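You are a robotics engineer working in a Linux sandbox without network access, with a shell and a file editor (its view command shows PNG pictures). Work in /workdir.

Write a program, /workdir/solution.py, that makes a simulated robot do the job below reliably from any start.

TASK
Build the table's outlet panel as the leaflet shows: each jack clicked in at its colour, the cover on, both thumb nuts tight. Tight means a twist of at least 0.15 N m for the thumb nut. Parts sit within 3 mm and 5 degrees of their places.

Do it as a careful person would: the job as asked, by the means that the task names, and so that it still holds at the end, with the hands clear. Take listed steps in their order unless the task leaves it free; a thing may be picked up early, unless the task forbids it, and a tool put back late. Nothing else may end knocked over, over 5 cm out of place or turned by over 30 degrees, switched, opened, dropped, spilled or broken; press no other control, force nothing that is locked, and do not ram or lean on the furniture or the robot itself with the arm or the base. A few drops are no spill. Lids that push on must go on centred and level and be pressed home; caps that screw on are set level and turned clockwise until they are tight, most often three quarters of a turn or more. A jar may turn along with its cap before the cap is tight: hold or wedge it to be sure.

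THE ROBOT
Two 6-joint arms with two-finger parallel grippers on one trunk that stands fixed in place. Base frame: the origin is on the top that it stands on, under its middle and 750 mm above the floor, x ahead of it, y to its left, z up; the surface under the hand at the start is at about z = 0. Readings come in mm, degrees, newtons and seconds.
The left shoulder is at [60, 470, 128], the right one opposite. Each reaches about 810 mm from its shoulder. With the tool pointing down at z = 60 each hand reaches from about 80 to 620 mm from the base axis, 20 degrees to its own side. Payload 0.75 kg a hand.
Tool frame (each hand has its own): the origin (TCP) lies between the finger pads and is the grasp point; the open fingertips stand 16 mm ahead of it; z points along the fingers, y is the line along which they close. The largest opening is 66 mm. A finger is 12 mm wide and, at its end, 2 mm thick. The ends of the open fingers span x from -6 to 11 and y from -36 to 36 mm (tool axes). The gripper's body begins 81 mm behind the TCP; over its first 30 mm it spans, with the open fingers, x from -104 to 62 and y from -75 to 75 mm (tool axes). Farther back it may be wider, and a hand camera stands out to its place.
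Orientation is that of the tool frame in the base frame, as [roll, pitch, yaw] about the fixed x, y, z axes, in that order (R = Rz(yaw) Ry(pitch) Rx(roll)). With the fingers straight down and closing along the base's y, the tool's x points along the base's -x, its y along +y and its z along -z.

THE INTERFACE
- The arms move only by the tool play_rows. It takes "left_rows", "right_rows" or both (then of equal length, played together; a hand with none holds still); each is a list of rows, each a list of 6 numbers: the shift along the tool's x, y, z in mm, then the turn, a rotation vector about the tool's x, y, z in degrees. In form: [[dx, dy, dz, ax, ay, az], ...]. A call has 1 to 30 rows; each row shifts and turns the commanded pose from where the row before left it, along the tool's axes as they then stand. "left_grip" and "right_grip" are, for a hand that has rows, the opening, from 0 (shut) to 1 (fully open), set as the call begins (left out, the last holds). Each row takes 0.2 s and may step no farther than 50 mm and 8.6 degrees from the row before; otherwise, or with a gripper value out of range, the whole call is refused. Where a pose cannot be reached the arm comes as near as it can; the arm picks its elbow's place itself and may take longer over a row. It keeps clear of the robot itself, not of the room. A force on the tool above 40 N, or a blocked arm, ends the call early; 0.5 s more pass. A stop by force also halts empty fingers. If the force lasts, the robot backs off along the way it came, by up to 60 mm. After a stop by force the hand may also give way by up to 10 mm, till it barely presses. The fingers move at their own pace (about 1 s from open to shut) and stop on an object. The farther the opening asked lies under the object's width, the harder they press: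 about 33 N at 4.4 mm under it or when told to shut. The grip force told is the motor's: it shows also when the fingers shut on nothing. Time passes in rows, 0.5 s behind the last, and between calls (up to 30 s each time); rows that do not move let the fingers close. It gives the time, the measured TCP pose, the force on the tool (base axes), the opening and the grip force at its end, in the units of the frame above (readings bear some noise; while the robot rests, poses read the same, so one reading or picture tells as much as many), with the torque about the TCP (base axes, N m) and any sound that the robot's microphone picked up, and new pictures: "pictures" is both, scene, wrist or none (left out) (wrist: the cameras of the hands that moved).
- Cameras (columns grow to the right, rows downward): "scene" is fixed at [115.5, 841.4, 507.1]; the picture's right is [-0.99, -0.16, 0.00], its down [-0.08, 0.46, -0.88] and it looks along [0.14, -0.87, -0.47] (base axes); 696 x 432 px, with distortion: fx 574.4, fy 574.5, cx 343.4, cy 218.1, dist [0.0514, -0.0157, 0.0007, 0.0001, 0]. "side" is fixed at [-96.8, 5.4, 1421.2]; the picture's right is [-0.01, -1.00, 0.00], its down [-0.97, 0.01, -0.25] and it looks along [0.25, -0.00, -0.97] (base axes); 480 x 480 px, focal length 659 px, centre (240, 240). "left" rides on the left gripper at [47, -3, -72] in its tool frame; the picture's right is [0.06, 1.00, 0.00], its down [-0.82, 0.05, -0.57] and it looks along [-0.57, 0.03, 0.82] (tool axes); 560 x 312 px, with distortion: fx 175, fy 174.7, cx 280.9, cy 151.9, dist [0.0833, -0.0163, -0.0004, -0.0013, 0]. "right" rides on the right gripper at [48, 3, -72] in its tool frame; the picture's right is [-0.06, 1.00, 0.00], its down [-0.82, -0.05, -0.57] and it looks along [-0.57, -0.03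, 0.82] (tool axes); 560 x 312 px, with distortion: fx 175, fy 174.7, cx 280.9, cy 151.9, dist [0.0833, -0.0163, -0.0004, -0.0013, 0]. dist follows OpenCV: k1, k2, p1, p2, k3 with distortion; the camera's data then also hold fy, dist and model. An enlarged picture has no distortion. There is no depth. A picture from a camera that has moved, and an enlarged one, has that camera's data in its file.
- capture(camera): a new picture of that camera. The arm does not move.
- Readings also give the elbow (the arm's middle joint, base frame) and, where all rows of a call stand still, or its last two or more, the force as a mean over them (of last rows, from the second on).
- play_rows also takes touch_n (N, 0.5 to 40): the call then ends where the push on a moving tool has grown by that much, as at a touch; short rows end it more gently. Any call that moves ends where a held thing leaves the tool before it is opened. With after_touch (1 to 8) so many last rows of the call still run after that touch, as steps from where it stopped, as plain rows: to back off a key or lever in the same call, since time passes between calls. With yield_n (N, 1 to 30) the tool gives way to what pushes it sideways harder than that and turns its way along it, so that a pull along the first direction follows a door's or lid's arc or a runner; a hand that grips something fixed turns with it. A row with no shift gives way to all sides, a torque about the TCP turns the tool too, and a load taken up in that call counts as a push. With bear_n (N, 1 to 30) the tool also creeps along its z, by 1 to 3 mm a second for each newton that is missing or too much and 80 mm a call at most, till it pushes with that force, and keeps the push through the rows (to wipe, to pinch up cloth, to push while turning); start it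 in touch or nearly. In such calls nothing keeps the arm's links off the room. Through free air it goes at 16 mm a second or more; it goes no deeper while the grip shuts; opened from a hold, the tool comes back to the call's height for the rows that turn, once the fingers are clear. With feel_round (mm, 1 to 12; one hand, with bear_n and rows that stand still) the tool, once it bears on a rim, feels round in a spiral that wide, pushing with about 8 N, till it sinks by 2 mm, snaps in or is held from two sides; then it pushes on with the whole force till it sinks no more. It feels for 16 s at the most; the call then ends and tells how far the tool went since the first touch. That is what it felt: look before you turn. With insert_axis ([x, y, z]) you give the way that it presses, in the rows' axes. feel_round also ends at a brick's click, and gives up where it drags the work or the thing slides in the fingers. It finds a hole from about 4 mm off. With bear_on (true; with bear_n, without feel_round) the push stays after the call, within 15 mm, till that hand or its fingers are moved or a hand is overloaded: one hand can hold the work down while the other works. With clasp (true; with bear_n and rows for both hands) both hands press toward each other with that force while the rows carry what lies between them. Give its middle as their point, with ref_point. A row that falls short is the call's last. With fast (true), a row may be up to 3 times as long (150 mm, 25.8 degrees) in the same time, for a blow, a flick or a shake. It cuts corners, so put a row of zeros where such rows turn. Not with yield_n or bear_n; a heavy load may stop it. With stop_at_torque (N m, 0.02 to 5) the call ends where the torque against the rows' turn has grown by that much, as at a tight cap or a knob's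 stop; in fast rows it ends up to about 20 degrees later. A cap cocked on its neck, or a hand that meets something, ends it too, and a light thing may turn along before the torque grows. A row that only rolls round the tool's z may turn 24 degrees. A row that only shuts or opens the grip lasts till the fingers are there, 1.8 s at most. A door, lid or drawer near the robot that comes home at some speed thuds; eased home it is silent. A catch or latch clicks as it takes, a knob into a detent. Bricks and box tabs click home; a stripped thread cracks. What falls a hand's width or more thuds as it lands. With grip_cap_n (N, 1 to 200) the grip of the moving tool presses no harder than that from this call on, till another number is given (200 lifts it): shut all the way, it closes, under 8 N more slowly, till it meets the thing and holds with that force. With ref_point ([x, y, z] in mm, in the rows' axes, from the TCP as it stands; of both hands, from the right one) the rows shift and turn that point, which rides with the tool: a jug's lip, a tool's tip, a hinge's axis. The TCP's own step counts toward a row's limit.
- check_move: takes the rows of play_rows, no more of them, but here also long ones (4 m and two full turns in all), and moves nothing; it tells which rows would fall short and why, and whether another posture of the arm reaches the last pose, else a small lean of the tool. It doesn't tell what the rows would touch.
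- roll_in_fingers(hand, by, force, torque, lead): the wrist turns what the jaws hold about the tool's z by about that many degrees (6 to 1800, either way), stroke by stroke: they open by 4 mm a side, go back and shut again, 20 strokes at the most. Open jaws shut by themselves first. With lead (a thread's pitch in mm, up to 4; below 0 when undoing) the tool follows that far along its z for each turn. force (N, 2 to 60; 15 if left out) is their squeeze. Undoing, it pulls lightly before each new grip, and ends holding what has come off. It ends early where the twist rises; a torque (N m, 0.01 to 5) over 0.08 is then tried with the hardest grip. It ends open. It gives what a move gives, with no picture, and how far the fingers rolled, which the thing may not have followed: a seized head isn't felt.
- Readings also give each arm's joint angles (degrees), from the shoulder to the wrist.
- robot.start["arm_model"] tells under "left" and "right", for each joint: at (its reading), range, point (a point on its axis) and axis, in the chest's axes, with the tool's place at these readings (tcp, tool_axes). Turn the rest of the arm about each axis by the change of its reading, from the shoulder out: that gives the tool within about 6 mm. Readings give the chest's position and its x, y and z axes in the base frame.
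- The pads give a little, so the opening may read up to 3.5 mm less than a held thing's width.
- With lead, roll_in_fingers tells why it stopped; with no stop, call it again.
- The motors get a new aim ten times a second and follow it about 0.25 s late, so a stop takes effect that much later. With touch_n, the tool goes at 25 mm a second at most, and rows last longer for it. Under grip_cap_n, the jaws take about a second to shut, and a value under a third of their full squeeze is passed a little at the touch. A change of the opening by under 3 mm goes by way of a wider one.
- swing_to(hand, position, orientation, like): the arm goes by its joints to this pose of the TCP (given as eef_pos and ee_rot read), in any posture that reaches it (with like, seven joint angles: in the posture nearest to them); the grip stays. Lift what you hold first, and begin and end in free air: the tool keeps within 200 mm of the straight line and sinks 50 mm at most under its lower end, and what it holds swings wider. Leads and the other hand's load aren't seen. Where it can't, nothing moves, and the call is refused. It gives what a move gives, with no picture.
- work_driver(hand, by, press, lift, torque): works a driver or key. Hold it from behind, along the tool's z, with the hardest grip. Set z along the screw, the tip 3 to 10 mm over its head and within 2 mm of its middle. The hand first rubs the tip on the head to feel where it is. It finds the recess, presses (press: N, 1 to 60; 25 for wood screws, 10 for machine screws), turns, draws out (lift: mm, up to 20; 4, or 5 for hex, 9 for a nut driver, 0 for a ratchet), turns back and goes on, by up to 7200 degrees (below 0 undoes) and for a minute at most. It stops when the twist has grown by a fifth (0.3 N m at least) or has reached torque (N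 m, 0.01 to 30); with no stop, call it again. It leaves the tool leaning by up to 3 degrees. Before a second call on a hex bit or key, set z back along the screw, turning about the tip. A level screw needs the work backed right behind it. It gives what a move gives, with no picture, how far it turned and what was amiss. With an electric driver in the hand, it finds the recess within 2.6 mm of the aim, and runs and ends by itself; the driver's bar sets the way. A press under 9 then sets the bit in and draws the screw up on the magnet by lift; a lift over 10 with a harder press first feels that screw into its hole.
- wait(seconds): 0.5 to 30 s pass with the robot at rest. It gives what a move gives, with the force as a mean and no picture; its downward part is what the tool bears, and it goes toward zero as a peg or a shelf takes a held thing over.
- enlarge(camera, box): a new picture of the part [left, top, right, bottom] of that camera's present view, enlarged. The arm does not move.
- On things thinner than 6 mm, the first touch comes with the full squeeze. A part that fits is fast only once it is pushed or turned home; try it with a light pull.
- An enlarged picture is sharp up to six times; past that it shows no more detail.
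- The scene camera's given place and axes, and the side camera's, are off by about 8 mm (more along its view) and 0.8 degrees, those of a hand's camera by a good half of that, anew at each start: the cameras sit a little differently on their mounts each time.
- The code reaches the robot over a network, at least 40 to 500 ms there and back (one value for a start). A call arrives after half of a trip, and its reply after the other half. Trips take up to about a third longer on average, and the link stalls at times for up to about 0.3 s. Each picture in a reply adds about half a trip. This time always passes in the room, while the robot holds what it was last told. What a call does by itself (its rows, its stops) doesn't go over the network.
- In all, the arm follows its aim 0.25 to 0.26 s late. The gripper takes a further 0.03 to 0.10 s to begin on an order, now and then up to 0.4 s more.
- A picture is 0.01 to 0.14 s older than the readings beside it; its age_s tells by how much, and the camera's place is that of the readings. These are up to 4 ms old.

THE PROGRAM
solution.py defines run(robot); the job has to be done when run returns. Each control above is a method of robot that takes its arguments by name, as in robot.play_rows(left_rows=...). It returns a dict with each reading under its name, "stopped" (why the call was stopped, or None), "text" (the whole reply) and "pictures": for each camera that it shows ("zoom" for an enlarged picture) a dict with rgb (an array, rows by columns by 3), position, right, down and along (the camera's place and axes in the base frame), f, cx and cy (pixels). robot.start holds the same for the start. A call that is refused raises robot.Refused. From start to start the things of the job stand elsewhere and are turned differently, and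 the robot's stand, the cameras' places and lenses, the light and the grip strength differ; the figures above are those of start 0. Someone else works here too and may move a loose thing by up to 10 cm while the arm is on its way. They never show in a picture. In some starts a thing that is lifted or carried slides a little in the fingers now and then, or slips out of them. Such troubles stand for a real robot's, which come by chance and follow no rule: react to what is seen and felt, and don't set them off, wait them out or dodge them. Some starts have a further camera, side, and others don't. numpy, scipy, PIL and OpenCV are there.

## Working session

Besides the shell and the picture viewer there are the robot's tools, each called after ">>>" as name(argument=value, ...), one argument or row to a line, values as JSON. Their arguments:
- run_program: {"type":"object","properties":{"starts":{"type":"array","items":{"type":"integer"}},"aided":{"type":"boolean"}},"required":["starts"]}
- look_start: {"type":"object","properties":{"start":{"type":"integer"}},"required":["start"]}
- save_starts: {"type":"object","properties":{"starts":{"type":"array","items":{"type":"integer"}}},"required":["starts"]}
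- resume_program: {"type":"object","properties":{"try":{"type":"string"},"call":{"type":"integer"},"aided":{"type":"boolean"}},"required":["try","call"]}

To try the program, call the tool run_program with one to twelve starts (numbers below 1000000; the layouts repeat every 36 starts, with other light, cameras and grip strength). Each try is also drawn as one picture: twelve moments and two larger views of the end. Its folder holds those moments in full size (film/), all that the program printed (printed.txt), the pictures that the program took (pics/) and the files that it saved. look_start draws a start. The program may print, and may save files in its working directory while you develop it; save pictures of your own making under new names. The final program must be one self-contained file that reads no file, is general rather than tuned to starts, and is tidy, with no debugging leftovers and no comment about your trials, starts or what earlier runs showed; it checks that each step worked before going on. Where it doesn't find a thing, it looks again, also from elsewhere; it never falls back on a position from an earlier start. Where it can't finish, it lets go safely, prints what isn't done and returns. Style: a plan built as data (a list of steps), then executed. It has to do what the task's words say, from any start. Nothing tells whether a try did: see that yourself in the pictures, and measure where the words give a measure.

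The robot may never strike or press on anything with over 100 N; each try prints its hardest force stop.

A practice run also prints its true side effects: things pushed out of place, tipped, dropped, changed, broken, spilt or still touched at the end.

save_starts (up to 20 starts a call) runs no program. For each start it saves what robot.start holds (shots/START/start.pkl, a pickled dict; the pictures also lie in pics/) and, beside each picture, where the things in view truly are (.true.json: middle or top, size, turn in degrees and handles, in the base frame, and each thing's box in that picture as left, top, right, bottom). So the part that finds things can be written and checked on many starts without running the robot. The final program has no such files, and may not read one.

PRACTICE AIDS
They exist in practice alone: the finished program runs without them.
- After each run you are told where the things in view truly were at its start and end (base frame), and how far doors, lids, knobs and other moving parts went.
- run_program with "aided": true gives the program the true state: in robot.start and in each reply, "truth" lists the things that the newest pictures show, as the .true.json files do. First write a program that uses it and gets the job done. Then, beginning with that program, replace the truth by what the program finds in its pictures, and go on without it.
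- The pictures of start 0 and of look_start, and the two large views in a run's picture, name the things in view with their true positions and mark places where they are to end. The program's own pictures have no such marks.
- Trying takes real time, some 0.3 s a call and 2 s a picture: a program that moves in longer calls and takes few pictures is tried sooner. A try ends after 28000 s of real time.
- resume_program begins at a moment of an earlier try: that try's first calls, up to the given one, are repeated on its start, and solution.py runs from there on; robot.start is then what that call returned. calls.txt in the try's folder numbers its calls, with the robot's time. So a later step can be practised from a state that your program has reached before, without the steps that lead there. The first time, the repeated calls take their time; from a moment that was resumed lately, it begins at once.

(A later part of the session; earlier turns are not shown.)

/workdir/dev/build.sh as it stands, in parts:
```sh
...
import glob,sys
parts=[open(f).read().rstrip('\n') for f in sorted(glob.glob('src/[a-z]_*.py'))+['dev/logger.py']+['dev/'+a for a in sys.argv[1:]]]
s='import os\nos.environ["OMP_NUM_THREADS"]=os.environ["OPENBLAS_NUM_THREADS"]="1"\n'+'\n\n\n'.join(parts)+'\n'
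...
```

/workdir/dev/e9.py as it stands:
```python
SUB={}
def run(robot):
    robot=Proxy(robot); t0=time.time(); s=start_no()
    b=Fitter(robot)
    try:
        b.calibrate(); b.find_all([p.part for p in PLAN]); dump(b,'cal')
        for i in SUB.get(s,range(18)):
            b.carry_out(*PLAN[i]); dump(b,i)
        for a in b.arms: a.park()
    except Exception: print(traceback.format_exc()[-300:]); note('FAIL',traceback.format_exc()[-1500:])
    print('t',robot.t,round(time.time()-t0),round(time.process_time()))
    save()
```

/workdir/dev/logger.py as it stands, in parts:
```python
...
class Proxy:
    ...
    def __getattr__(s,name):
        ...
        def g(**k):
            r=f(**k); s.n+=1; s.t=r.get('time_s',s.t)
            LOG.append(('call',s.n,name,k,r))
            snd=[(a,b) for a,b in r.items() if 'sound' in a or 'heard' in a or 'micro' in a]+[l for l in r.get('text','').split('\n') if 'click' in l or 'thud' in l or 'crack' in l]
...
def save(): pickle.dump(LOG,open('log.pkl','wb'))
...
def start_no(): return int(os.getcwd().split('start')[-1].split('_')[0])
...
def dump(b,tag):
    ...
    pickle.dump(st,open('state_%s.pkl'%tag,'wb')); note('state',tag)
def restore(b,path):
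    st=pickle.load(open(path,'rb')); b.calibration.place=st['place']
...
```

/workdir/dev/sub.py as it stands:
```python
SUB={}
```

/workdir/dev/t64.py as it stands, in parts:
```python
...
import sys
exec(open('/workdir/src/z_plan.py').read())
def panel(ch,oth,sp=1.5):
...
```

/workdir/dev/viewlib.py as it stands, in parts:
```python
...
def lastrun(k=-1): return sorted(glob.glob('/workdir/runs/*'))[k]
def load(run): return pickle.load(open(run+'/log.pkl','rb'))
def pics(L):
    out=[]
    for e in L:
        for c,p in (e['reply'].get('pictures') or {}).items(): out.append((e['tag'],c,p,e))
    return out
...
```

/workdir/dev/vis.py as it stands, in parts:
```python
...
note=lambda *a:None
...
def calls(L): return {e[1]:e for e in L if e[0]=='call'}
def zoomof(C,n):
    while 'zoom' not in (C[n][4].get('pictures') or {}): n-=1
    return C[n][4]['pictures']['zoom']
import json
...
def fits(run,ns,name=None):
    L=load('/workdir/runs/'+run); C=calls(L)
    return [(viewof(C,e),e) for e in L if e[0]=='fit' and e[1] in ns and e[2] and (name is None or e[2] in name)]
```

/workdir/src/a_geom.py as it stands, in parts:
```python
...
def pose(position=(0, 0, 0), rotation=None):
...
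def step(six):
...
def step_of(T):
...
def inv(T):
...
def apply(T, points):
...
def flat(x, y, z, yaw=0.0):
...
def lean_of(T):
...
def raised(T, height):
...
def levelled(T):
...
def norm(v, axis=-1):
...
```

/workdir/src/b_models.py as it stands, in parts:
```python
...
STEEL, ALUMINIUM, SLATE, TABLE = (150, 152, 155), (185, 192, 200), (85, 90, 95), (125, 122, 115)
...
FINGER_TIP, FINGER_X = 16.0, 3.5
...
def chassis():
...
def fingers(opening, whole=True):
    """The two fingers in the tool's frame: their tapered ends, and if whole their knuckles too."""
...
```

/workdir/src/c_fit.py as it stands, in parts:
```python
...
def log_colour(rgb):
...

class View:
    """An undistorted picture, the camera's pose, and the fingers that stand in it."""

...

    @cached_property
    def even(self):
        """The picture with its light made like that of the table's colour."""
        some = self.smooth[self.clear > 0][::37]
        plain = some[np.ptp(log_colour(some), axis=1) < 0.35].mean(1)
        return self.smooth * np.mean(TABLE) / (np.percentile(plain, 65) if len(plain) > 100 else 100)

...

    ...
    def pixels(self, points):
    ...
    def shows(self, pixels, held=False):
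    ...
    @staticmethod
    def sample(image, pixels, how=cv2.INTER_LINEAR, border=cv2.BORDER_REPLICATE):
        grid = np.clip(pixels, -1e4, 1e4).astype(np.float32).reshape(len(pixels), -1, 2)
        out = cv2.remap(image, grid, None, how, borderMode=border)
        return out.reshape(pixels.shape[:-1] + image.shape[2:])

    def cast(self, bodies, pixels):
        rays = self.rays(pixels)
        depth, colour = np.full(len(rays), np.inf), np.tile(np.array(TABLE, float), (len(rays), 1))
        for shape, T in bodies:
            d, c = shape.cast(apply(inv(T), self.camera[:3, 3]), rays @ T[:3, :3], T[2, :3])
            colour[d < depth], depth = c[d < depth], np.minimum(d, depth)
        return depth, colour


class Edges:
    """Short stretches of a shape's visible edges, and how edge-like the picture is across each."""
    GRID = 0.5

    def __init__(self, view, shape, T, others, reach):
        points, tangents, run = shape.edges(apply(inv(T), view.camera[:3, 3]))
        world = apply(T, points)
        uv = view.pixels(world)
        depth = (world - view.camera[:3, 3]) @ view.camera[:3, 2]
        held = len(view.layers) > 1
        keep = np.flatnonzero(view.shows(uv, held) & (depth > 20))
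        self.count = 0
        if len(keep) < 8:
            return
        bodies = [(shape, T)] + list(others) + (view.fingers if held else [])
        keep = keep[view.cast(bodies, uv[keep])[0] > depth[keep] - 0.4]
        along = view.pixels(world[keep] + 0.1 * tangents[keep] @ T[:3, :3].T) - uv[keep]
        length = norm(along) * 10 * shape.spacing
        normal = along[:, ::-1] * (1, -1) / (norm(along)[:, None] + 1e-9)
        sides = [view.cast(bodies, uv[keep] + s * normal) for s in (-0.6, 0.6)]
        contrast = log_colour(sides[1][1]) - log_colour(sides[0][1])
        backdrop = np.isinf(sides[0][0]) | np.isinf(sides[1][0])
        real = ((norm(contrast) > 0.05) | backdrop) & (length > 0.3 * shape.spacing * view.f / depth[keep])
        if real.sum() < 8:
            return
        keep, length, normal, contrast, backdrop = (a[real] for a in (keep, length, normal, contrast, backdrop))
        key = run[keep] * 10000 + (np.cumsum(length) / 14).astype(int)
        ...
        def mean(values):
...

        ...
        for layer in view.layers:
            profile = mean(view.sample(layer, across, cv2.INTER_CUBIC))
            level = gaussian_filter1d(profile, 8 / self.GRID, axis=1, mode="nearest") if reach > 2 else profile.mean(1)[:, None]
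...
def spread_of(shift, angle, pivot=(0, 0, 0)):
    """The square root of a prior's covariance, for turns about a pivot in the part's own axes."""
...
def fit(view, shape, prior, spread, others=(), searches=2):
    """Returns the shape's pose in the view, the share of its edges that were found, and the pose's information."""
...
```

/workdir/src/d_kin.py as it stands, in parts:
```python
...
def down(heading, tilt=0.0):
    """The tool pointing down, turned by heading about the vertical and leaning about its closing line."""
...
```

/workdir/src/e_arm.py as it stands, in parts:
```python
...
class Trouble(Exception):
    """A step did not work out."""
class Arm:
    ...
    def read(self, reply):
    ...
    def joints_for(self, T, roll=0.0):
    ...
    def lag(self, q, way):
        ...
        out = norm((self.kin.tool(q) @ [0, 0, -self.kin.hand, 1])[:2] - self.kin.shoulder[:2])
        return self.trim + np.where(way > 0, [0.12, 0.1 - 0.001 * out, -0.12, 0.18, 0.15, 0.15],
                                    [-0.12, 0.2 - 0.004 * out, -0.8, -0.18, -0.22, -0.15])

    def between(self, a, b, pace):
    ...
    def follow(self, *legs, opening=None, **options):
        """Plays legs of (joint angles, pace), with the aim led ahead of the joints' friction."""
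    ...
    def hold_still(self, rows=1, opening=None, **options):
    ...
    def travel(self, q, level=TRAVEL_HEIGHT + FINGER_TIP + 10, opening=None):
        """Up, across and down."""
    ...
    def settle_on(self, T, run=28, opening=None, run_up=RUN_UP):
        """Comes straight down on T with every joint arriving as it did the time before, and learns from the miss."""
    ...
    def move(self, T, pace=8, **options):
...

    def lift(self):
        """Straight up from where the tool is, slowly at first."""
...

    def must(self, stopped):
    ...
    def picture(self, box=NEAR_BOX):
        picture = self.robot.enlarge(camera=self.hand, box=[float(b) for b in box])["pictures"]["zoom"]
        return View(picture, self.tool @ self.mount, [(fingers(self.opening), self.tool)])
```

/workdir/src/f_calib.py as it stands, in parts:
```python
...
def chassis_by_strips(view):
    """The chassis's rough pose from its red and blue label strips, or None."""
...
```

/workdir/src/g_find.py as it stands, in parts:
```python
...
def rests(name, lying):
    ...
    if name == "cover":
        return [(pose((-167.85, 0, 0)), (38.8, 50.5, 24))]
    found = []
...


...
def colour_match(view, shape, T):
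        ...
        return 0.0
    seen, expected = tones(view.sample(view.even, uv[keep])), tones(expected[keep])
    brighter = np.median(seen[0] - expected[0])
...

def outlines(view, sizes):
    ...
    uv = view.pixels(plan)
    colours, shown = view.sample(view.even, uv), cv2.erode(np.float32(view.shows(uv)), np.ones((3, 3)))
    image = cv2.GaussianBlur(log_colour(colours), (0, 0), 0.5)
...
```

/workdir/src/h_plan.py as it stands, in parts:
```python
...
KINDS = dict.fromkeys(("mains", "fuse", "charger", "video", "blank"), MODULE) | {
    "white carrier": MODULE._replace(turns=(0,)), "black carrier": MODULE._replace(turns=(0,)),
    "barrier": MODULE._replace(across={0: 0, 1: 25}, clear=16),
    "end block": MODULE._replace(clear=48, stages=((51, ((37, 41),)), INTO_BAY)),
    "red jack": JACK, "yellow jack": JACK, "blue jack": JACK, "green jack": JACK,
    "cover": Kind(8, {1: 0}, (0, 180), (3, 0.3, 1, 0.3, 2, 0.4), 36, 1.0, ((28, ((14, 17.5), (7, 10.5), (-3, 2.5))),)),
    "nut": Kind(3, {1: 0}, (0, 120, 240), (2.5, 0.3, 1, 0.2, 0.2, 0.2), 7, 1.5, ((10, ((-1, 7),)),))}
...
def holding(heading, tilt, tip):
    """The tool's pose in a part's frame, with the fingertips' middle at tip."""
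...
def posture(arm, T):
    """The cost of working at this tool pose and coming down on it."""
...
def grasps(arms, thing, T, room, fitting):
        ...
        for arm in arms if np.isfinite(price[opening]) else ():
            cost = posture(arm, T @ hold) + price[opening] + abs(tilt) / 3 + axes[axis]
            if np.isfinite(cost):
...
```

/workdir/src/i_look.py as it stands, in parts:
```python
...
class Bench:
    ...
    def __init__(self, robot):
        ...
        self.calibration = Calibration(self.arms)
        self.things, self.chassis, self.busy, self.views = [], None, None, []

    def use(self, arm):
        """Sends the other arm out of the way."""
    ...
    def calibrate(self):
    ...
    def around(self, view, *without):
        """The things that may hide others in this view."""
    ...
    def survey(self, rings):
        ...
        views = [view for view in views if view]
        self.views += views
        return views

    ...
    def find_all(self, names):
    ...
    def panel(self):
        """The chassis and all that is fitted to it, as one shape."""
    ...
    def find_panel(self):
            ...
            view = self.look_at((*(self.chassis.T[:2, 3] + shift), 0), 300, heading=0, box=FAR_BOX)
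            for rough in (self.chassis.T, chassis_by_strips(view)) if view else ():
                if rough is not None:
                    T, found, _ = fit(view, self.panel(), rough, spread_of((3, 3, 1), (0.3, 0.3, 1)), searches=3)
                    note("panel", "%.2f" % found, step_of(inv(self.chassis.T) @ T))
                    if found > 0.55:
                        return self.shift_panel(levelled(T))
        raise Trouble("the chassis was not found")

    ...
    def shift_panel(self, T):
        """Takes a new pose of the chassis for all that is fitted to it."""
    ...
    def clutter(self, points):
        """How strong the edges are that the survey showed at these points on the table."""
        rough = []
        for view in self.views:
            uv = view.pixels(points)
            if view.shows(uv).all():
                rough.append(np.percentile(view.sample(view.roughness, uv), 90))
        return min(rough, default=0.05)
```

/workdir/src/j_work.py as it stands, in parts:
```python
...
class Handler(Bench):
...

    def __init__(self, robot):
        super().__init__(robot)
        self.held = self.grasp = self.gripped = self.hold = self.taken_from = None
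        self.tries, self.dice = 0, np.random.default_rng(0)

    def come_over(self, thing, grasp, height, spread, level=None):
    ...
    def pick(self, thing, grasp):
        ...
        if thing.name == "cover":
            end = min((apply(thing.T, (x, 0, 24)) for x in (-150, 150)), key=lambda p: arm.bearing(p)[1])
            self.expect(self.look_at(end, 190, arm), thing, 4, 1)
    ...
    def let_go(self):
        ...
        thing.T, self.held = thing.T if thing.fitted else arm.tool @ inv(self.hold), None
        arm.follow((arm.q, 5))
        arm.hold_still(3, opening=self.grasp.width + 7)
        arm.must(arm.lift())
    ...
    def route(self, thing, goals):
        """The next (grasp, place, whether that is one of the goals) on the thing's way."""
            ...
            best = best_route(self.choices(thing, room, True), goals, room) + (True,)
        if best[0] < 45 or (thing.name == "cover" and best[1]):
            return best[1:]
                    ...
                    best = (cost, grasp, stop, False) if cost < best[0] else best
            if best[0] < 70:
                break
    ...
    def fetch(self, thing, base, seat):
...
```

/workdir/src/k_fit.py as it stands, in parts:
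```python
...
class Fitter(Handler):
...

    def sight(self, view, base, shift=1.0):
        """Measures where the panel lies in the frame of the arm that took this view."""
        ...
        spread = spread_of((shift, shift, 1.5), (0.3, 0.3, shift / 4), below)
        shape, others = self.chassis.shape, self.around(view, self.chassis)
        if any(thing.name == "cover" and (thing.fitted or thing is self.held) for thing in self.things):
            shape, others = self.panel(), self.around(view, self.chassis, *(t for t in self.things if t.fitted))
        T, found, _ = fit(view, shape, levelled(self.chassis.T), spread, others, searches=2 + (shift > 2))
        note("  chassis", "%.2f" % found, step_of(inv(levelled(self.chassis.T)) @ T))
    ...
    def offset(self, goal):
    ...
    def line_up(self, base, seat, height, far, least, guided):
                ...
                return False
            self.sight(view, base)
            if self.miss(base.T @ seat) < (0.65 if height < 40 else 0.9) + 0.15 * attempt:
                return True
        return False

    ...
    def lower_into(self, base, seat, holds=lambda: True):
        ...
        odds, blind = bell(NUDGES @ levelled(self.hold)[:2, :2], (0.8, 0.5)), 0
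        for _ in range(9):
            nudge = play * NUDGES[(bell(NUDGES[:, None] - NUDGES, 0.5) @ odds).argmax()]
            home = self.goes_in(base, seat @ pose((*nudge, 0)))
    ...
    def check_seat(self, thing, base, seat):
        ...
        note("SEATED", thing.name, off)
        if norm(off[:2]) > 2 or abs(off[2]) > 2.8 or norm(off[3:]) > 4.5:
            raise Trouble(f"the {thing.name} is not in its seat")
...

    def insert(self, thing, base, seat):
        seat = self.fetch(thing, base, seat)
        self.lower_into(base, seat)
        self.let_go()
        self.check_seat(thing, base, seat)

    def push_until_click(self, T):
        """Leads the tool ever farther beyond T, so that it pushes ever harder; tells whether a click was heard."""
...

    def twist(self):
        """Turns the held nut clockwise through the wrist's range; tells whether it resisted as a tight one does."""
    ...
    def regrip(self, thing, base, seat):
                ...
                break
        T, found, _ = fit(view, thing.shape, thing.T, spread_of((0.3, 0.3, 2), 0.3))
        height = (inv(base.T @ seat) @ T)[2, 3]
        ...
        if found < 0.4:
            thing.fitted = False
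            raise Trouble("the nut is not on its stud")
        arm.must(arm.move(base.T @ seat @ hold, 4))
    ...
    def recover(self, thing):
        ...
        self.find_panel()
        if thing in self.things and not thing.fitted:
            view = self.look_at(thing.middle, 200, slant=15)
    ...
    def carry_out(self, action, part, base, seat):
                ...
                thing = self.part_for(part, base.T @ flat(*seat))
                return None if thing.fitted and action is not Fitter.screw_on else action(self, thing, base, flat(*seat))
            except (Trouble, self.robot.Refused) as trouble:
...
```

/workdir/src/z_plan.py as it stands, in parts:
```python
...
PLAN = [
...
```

```bash
cd /workdir; python3 - <<'E'
import re
def sub(path,old,new,count=1):
    s=open(path).read(); assert s.count(old)>=1,(path,old); assert count!=1 or s.count(old)==1,(path,old,'multi'); open(path,'w').write(s.replace(old,new))
# logger: no pixels in memory
sub('dev/logger.py',"LOG.append(('call',s.n,name,k,r))","LOG.append(('call',s.n,name,k,{**r,'pictures':{c:{a:b for a,b in p.items() if a!='rgb'} for c,p in (r.get('pictures') or {}).items()}}))")
sub('dev/viewlib.py',"def load(run): return pickle.load(open(run+'/log.pkl','rb'))","""def load(run):
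    L=pickle.load(open(run+'/log.pkl','rb'))
    for e in L:
        if e[0]=='call' and 'zoom' in (e[4].get('pictures') or {}): e[4]['pictures']['zoom']['path']='%s/pics/%03d_zoom.png'%(run,e[1]+1)
    return L""")
sub('dev/vis.py',"    return C[n][4]['pictures']['zoom']","    p=C[n][4]['pictures']['zoom']\n    return p if 'rgb' in p else {**p,'rgb':np.array(Image.open(p['path']).convert('RGB'))}")
# arm
sub('src/e_arm.py','''        return self.trim + np.where(way > 0, [0.12, 0.1 - 0.001 * out, -0.12, 0.18, 0.15, 0.15],
                                    [-0.12, 0.2 - 0.004 * out, -0.8, -0.18, -0.22, -0.15])
''','''        weight = np.array([0, 0.15 - 0.0025 * out, -0.46, 0, -0.035, 0])
        friction = np.array([0.12, 0.0015 * out - 0.05, 0.34, 0.18, 0.185, 0.15])
        return self.trim + weight + way * friction
''')
sub('src/e_arm.py','''    def lift(self):''','''    def ease(self):
        """Aims at where the tool is, so that it neither pushes nor pulls."""
        self.wish, self.way = self.q.copy(), np.zeros(6)
        self.follow((self.q, 5))

    def lift(self):''')
sub('src/e_arm.py','''        picture = self.robot.enlarge(camera=self.hand, box=[float(b) for b in box])["pictures"]["zoom"]
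        return View(picture, self.tool''','''        reply = self.robot.enlarge(camera=self.hand, box=[float(b) for b in box])
        self.heard += str(reply.get("heard") or "")
        return View(reply["pictures"]["zoom"], self.tool''')
sub('src/j_work.py',"        arm.follow((arm.q, 5))\n","        arm.ease()\n")
sub('src/j_work.py',"(x, 0, 24)) for","(x, 0, top)) for")
sub('src/g_find.py',"(38.8, 50.5, 24))","(38.8, 51, 23.3))")
# plan costs
sub('src/h_plan.py',"+ abs(tilt) / 3 + axes[axis]","+ (tilt ** 2 / 12 if fitting else abs(tilt) / 3) + axes[axis]")
sub('src/h_plan.py',"(-3, 2.5)","(-3, 3.7)")
sub('src/j_work.py','''        if best[0] < 45 or (thing.name == "cover" and best[1]):''','''        if best[0] < {"barrier": 130, "cover": 1e6}.get(thing.name, 45):''')
sub('src/j_work.py',"if best[0] < 70:","if best[0] < 70 and not best[3]:")
# look
sub('src/i_look.py','''            for rough in (self.chassis.T, chassis_by_strips(view)) if view else ():
                if rough is not None:
                    T, found, _ = fit(view, self.panel(), rough, spread_of((3, 3, 1), (0.3, 0.3, 1)), searches=3)
                    note("panel", "%.2f" % found, step_of(inv(self.chassis.T) @ T))
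                    if found > 0.55:
                        return self.shift_panel(levelled(T))
''','''            if view is not None:
                fits = [fit(view, self.panel(), levelled(rough), spread_of((3, 3, 1), (0.3, 0.3, 1)), searches=3)
                        for rough in (self.chassis.T, chassis_by_strips(view)) if rough is not None]
                T, found, _ = max(fits, key=lambda result: result[1])
                note("panel", ["%.2f" % f[1] for f in fits], step_of(inv(self.chassis.T) @ T))
                if found > 0.55:
                    return self.shift_panel(levelled(T))
''')
sub('src/i_look.py','''        self.views += views
''','''        self.maps += [Roughness(view) for view in views]
''')
sub('src/i_look.py',"self.busy, self.views = [], None, None, []","self.busy, self.maps = [], None, None, []")
sub('src/i_look.py','''        rough = []
        for view in self.views:
            uv = view.pixels(points)
            if view.shows(uv).all():
                rough.append(np.percentile(view.sample(view.roughness, uv), 90))
        return min(rough, default=0.05)''','''        seen = [roughness.at(points) for roughness in self.maps]
        return min((np.percentile(values, 90) for values in seen if np.isfinite(values).all()), default=0.05)''')
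sub('src/c_fit.py','''    @cached_property
    def roughness(self):
        grey = cv2.GaussianBlur(log_colour(self.smooth).mean(2), (0, 0), 0.8)
        return np.hypot(*np.gradient(grey))

''','')
sub('src/c_fit.py','''class Edges:''','''class Roughness:
    """How strong a view's edges are at each point."""

    def __init__(self, view):
        self.camera, self.f, self.centre = view.camera, view.f, view.centre
        grey = cv2.GaussianBlur(log_colour(view.smooth).mean(2), (0, 0), 0.8)
        self.image = np.where(view.clear > 0, np.hypot(*np.gradient(grey)), np.float32(np.nan))

    def at(self, points):
        return View.sample(self.image, View.pixels(self, points))


class Edges:''')
# fit
sub('src/k_fit.py','''        shape, others = self.chassis.shape, self.around(view, self.chassis)
        if any(thing.name == "cover" and (thing.fitted or thing is self.held) for thing in self.things):
            shape, others = self.panel(), self.around(view, self.chassis, *(t for t in self.things if t.fitted))
        T, found, _ = fit(view, shape, levelled''','''        others = self.around(view, self.chassis, *(thing for thing in self.things if thing.fitted))
        T, found, _ = fit(view, self.panel(), levelled''')
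sub('src/k_fit.py','''            self.sight(view, base)
            if self.miss''','''            self.sight(view, base)
            if self.offset(base.T @ seat)[2, 3] > height + 6:
                return False
            if self.miss''')
sub('src/k_fit.py',"        for _ in range(9):\n            nudge","        for _ in range(8 if lean_of(self.hold) > 163 else 4):\n            nudge")
sub('src/k_fit.py',"norm(off[:2]) > 2 or abs(off[2]) > 2.8","norm(off[:2]) > 3 or abs(off[2]) > 3.3")
s=open('src/k_fit.py').read()
a=s.index("    def push_until_click"); b=s.index("    def twist")
s=s[:a]+'''    def loose_jacks(self):
        """The jacks in their ports that were not heard to click in, or were heard to pop out again, the latest first."""
        heard = "".join(arm.heard for arm in self.arms)
        jacks = [step for step in self.jacks[::-1] if step.fitted]
        return jacks if heard.count("snap") - heard.count("pop") < len(jacks) else []

    def push_until_click(self, T):
        """Leads the tool ever farther beyond T, so that it pushes ever harder, until no click is missing."""
        arm = self.busy
        for beyond in (0, 5, 10):
            stopped = arm.move(raised(T, -beyond), 3)
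            note("push", beyond, step_of(inv(T) @ arm.tool)[:3], arm.reply[arm.hand + "_force"], arm.heard)
            if stopped or not self.loose_jacks():
                break

    def press(self, thing):
        """Presses on a jack's top with both fingertips."""
        top, options = raised(inv(self.chassis.T) @ thing.T, thing.shape.size[2]), []
        for arm, heading, tilt in product(self.arms, (0, 180), range(-30, 31, 5)):
            hold = holding(heading, tilt, np.zeros(3))
            lowest = min((apply(hold, (FINGER_X + x, 0, FINGER_TIP)) for x in (-5, 5)), key=lambda p: p[2])
            T = top @ pose(-lowest * (0.7 if tilt else 0, 0, 1)) @ hold
            options.append((posture(arm, self.chassis.T @ T) + abs(tilt) / 3 + 5 * (arm is not self.busy), arm, T))
        _, arm, T = min(options, key=lambda option: option[0])
        note("PRESS", thing.name)
        self.use(arm)
        arm.travel(arm.joints_for(raised(self.chassis.T @ T, 40)), opening=10.6)
        self.sight(arm.picture(), self.chassis, 2.5)
        for _ in range(2):
            arm.settle_on(raised(self.chassis.T @ T, 12), 20)
        self.push_until_click(raised(self.chassis.T @ T, -4))
        arm.must(arm.lift())
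        arm.hold_still(3, opening=30)

    def click_in(self, thing, base, seat):
        if not thing.fitted:
            seat = self.fetch(thing, base, seat)
            self.lower_into(base, seat)
            thing.T, thing.fitted = base.T @ seat, True
            self.jacks.append(thing)
            self.push_until_click(raised(thing.T @ self.hold, -4))
            self.let_go()
        for jack in [thing] + self.loose_jacks():
            if self.loose_jacks():
                self.press(jack)
        if self.loose_jacks():
            thing.fitted = False
            self.jacks.remove(thing)
            raise Trouble(f"the {thing.name} did not click in")

'''+s[b:]
s=s.replace('''        jacks = [step for step in self.jacks[::-1] if step.fitted]
        return jacks if heard.count("snap") - heard.count("pop") < len(jacks) else []''','''        return self.jacks[::-1] if heard.count("snap") - heard.count("pop") < len(self.jacks) else []''')
s=s.replace('''        """The jacks in their ports that were not heard to click in, or were heard to pop out again, the latest first."""''','''        """The jacks in their ports, the latest first, if a click is missing or one was heard to pop out again."""''')
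s=s.replace('''    def sight(self''','''    def __init__(self, robot):
        super().__init__(robot)
        self.jacks = []

    def sight(self''')
s=s.replace('''    def insert(self, thing, base, seat):
        seat = self.fetch(thing, base, seat)
        self.lower_into(base, seat)
        self.let_go()
        self.check_seat(thing, base, seat)''','''    def insert(self, thing, base, seat):
        if not thing.fitted:
            seat = self.fetch(thing, base, seat)
            self.lower_into(base, seat)
            self.let_go()
            self.check_seat(thing, base, seat)''')
s=s.replace("return None if thing.fitted and action is not Fitter.screw_on else action(self, thing, base, flat(*seat))","return action(self, thing, base, flat(*seat))")
s=s.replace("spread_of((0.3, 0.3, 2), 0.3))","spread_of((0.8, 0.8, 2), 0.3))")
s=s.replace('''            thing.fitted = False
            raise Trouble("the nut is not on its stud")''','''            raise Trouble("the nut is not seen on its stud")''')
s=s.replace("if thing in self.things and not thing.fitted:",'if thing in self.things and (not thing.fitted or thing.name == "nut"):')
s+='''

    def withdraw(self):
        """Lets go of anything still held, and takes both hands well clear."""
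        for action in [self.free_hand] * (self.busy is not None) + [arm.park for arm in self.arms]:
            for _ in range(2):
                try:
                    action()
                    break
                except (Trouble, self.robot.Refused) as trouble:
                    print(f"Trouble: {trouble}.")
'''
open('src/k_fit.py','w').write(s.replace('\n\n\n    def withdraw','\n\n    def withdraw'))
open('src/z_plan.py','a').write('''

def run(robot):
    fitter, left_to_do = Fitter(robot), list(PLAN)
    try:
        fitter.calibrate()
        fitter.find_all([step.part for step in PLAN])
        while left_to_do:
            fitter.carry_out(*left_to_do[0])
            left_to_do.pop(0)
        print("The outlet panel is built.")
    except Exception as trouble:
        note("FAIL", traceback.format_exc()[-1500:])
        print(f"Stopped: {trouble}. Not fitted: {', '.join(step.part for step in left_to_do)}.")
    fitter.withdraw()
''')
open('dev/e20.py','w').write('''_run=run; _co=Fitter.carry_out
def _carry(b,*step):
    i=PLAN.index(Step(*step))
    if i==0: dump(b,'cal')
    if i in SUB.get(start_no(),range(18)): _co(b,*step); dump(b,i)
Fitter.carry_out=_carry
def run(robot):
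    import resource
    robot=Proxy(robot); t0=time.time()
    try: _run(robot)
    finally:
        print('t',robot.t,round(time.time()-t0),round(time.process_time()),resource.getrusage(0).ru_maxrss//1000,'MB'); save()
''')
E
tail -22 src/k_fit.py; grep -n "Roughness\|self.maps" src/*.py | head
```

```text
    def carry_out(self, action, part, base, seat):
        base, thing = next(thing for thing in [self.chassis] + self.things if thing.name == base), None
        for self.tries in range(7):
            try:
                if self.tries:
                    self.recover(thing)
                thing = self.part_for(part, base.T @ flat(*seat))
                return action(self, thing, base, flat(*seat))
            except (Trouble, self.robot.Refused) as trouble:
                print(f"Trouble: {trouble}.")
                note("TROUBLE", trouble)
        raise Trouble(f"the {part} could not be fitted")

    def withdraw(self):
        """Lets go of anything still held, and takes both hands well clear."""
        for action in [self.free_hand] * (self.busy is not None) + [arm.park for arm in self.arms]:
            for _ in range(2):
                try:
                    action()
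                    break
                except (Trouble, self.robot.Refused) as trouble:
                    print(f"Trouble: {trouble}.")
src/c_fit.py:67:class Roughness:
src/i_look.py:16:        self.things, self.chassis, self.busy, self.maps = [], None, None, []
src/i_look.py:58:        self.maps += [Roughness(view) for view in views]
src/i_look.py:143:        seen = [roughness.at(points) for roughness in self.maps]
```

```bash
cd /workdir; python3 - <<'E'
def sub(path,old,new):
    s=open(path).read(); assert s.count(old)==1,(path,old,s.count(old)); open(path,'w').write(s.replace(old,new))
s=open('src/c_fit.py').read()
a=s.index('class View:'); b=s.index('class Edges:')
s=s[:a]+'''def sample(image, pixels, how=cv2.INTER_LINEAR, border=cv2.BORDER_REPLICATE):
    grid = np.clip(pixels, -1e4, 1e4).astype(np.float32).reshape(len(pixels), -1, 2)
    return cv2.remap(image, grid, None, how, borderMode=border).reshape(pixels.shape[:-1] + image.shape[2:])


class Pinhole:
    """A camera's pose, focal length and centre."""

    def __init__(self, camera, f, centre):
        self.camera, self.f, self.centre = camera, f, centre

    def pixels(self, points):
        p = apply(inv(self.camera), points)
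        return self.centre + self.f * p[..., :2] / np.maximum(p[..., 2:], 1.0)

    def rays(self, pixels):
        d = np.concatenate([(pixels - self.centre) / self.f, np.ones(pixels.shape[:-1] + (1,))], -1)
        return d @ self.camera[:3, :3].T

    def on_plane(self, pixels, z):
        rays, eye = self.rays(np.asarray(pixels, float)), self.camera[:3, 3]
        return eye + rays * (z - eye[2]) / np.minimum(rays[..., 2:], -1e-3)

    def cast(self, bodies, pixels):
        """The depth and the colour that these bodies would show at these pixels."""
        rays = self.rays(pixels)
        depth, colour = np.full(len(rays), np.inf), np.tile(np.array(TABLE, float), (len(rays), 1))
        for shape, T in bodies:
            d, c = shape.cast(apply(inv(T), self.camera[:3, 3]), rays @ T[:3, :3], T[2, :3])
            colour[d < depth], depth = c[d < depth], np.minimum(d, depth)
        return depth, colour


class View(Pinhole):
    """An undistorted picture, and the fingers that stand in it."""

    def __init__(self, picture, camera, fingers=()):
        super().__init__(camera, picture["f"], np.array([picture["cx"], picture["cy"]]) - 0.5)
        self.picture, self.rgb = picture, picture["rgb"]
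        self.smooth = cv2.GaussianBlur(self.rgb.astype(np.float32), (0, 0), 0.5)
        self.layers = [self.smooth]
        self.free = np.zeros(self.rgb.shape[:2], np.uint8)
        self.free[2:-2, 2:-2] = 1
        self.fingers, self.clear = list(fingers), self.free.copy()
        for shape, T in self.fingers:
            for corners in apply(T, shape.corners):
                cv2.fillConvexPoly(self.clear, cv2.convexHull(self.pixels(corners).astype(np.int32)), 0)
        self.clear = cv2.erode(self.clear, np.ones((5, 5), np.uint8))

    @cached_property
    def gain(self):
        """The factor that makes the picture's light like that of the table's colour."""
        some = self.smooth[self.clear > 0][::37]
        plain = some[np.ptp(log_colour(some), axis=1) < 0.35].mean(1)
        return float(np.mean(TABLE) / (np.percentile(plain, 65) if len(plain) > 100 else 100))

    def colours(self, pixels):
        return sample(self.smooth, pixels) * self.gain

    def shows(self, pixels, held=False):
        return sample(self.free if held else self.clear, pixels, cv2.INTER_NEAREST, cv2.BORDER_CONSTANT) > 0

    def together_with(self, other):
        """A view with only the edges that both show at the same place: those of a thing in the fingers."""
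        both = View(self.picture, self.camera, self.fingers)
        both.layers.append(other.smooth)
        return both


class Roughness(Pinhole):
    """How strong a view's edges are; NaN where it shows nothing."""

    def __init__(self, view):
        super().__init__(view.camera, view.f, view.centre)
        grey = cv2.GaussianBlur(log_colour(view.smooth).mean(2), (0, 0), 0.8)
        self.image = np.where(view.clear > 0, np.hypot(*np.gradient(grey)), np.float32(np.nan))

    def at(self, points):
        return sample(self.image, self.pixels(points))


'''+s[b:]
s=s.replace('view.sample(layer','sample(layer')
open('src/c_fit.py','w').write(s)
sub('src/g_find.py','view.sample(view.even, uv[keep])','view.colours(uv[keep])')
sub('src/g_find.py','view.sample(view.even, uv)','view.colours(uv)')
sub('src/k_fit.py','''        for jack in [thing] + self.loose_jacks():
            if self.loose_jacks():
                self.press(jack)
        if self.loose_jacks():''','''        if not (self.secure_jacks() or self.secure_jacks()):''')
sub('src/k_fit.py','''    def click_in(''','''    def secure_jacks(self):
        """Presses the jacks, the latest first, while a click is missing; tells whether all are then fast."""
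        for jack in self.jacks[::-1]:
            if not self.jacks_fast():
                self.press(jack)
        return self.jacks_fast()

    def click_in(''')
sub('src/k_fit.py','''    def loose_jacks(self):
        """The jacks in their ports, the latest first, if a click is missing or one was heard to pop out again."""''','''    def jacks_fast(self):
        """Whether every jack in its port was heard to click in, and none to pop out again."""''')
sub('src/k_fit.py','''return self.jacks[::-1] if heard.count("snap") - heard.count("pop") < len(self.jacks) else []''','''return heard.count("snap") - heard.count("pop") >= len(self.jacks)''')
sub('src/k_fit.py','if stopped or not self.loose_jacks():','if stopped or self.jacks_fast():')
sub('src/k_fit.py','''            self.check_seat(thing, base, seat)

''','''            self.check_seat(thing, base, seat)
        self.secure_jacks()

''')
E
grep -n "\.even\|view.sample\|loose_jacks" src/*.py; dev/build.sh e20.py sub.py; cd dev; python3 t64.py 020_start5 545 552 99.4; cat t29.py | cut -c1-250
```

```text
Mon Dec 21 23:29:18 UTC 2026
547 [-1.7 -0.2 -0.2] 0.81 [-0.6 -0.1  0.5] 0.85
549 [-1.3 -0.3 -0.5] 0.88 [-0.8  0.1  0.7] 0.89
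551 [-1.3 -0.9 -1.8] 0.83 [-0.6 -0.1  0.6] 0.89
from data import *
import time
note=lambda *a:None
class R: start=pickle.load(open('/workdir/shots/0/start.pkl','rb'))
V,ch,tr,G,g=dataset(0); b=Fitter(R); b.views=V; b.chassis=Thing('chassis',ch); b.things=[Thing(n,T) for n,T,_ in tr]+[Thing('nut',flat(424,-269,5))]
disc = np.array([(x, y, 2) for x in range(-32, 33, 3) for y in range(-32, 33, 3) if np.hypot(x, y) < 33])
for y in range(-300,301,50): print(y,' '.join('%.3f'%b.clutter(disc+(x,y,0)) for x in range(110,520,40)))
t0=time.time(); print(list(zip(range(8),b.spots(b.things[3]))),time.time()-t0)
for t,x,z in ((b.things[-1],STUD_X,54),(b.things[-1],-STUD_X,54),([t for t in b.things if t.name=='cover'][0],0,20)):
    t0=time.time(); g,goal,last=b.route(t,[ch@flat(x,0,z,a) for a in KINDS[t.name].turns]); print(t.name,g.arm.hand,g.cost,lean_of(g.hold),goal[:3,3],last,time.time()-t0)
```

```bash
cd /workdir/dev; cat > t67.py <<'E'
from vis import *
import time,sys
exec(open('/workdir/src/z_plan.py').read())
src=open('logger.py').read(); exec(src[src.index('def restore'):])
for run in sys.argv[1:]:
    s=int(run.split('start')[1])
    class R: start=pickle.load(open('/workdir/shots/%d/start.pkl'%s,'rb'))
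    b=Fitter(R); restore(b,'/workdir/runs/%s/state_cal.pkl'%run); b.clutter=lambda p:0.0; out=[]; t0=time.time()
    for a,part,base,seat in PLAN:
        base=next(t for t in [b.chassis]+b.things if t.name==base); t=b.part_for(part,base.T@flat(*seat)); o=part[:5]
        for k in range(3):
            g,goal,last=b.route(t,[base.T@flat(*seat)@flat(0,0,0,x) for x in KINDS[part].turns]); t.T=goal
            o+=':%s%d'%(g.arm.hand[0],180-round(lean_of(g.hold)))
            if last: break
        t.fitted=True; out.append(o)
    print(s,' '.join(out),round(time.time()-t0))
v=View(zoomof(calls(load('/workdir/runs/'+run)),60),flat(300,0,300)@pose((0,0,0),down(0))); print(Roughness(v).at(np.array([[300,0,0.],[3000,0,0]])),v.colours(np.array([[100.,100]])))
E
python3 t67.py 020_start{0,1,2,4,5}
```

```text
0 barri:l20 mains:l0 mains:l20:l0 fuse:l5 charg:l10 video:l15 blank:l0:r0 white:l0:r0 black:r15 red j:r0 yello:r0 blue :r0 green:r0 end b:r0 end b:r0:l0 cover:r5 nut:r0 nut:r0:l0 46
1 barri:l20 mains:l0 mains:l0 fuse:l10 charg:l15 video:l0:r5 blank:l0:r0 white:l0:r0 black:l0:r0 red j:r0 yello:r0 blue :r0 green:r0 end b:r0 end b:r0:l0 cover:r5 nut:r0 nut:r0:l0 57Traceback (most recent call last):
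  File "/workdir/dev/t67.py", line 10, in <module>
    base=next(t for t in [b.chassis]+b.things if t.name==base); t=b.part_for(part,base.T@flat(*seat)); o=part[:5]
                                                                  ~~~~~~~~~~^^^^^^^^^^^^^^^^^^^^^^^^^
  File "/workdir/src/k_fit.py", line 260, in part_for
    self.search(name)
    ~~~~~~~~~~~^^^^^^
  File "/workdir/src/i_look.py", line 99, in search
    wanted = wanted and self.accept(self.survey(rings), wanted)
                                    ~~~~~~~~~~~^^^^^^^
  File "/workdir/src/i_look.py", line 56, in survey
    views += [self.look_at((x, y, 20), 340, arm) for x, y in spots if y < 475]
              ~~~~~~~~~~~~^^^^^^^^^^^^^^^^^^^^^^
  File "/workdir/src/i_look.py", line 48, in look_at
    arm.travel(q, opening=FULL_OPENING)
    ~~~~~~~~~~^^^^^^^^^^^^^^^^^^^^^^^^^
  File "/workdir/src/e_arm.py", line 145, in travel
    self.must(self.follow(*legs, opening=opening))
              ~~~~~~~~~~~^^^^^^^^^^^^^^^^^^^^^^^^
  File "/workdir/src/e_arm.py", line 116, in follow
    reply = self.read(self.robot.play_rows(**{self.hand + "_rows": rows[first:first + 30]}, **options))
                      ^^^^^^^^^^^^^^^^^^^^
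AttributeError: type object 'R' has no attribute 'play_rows'
```

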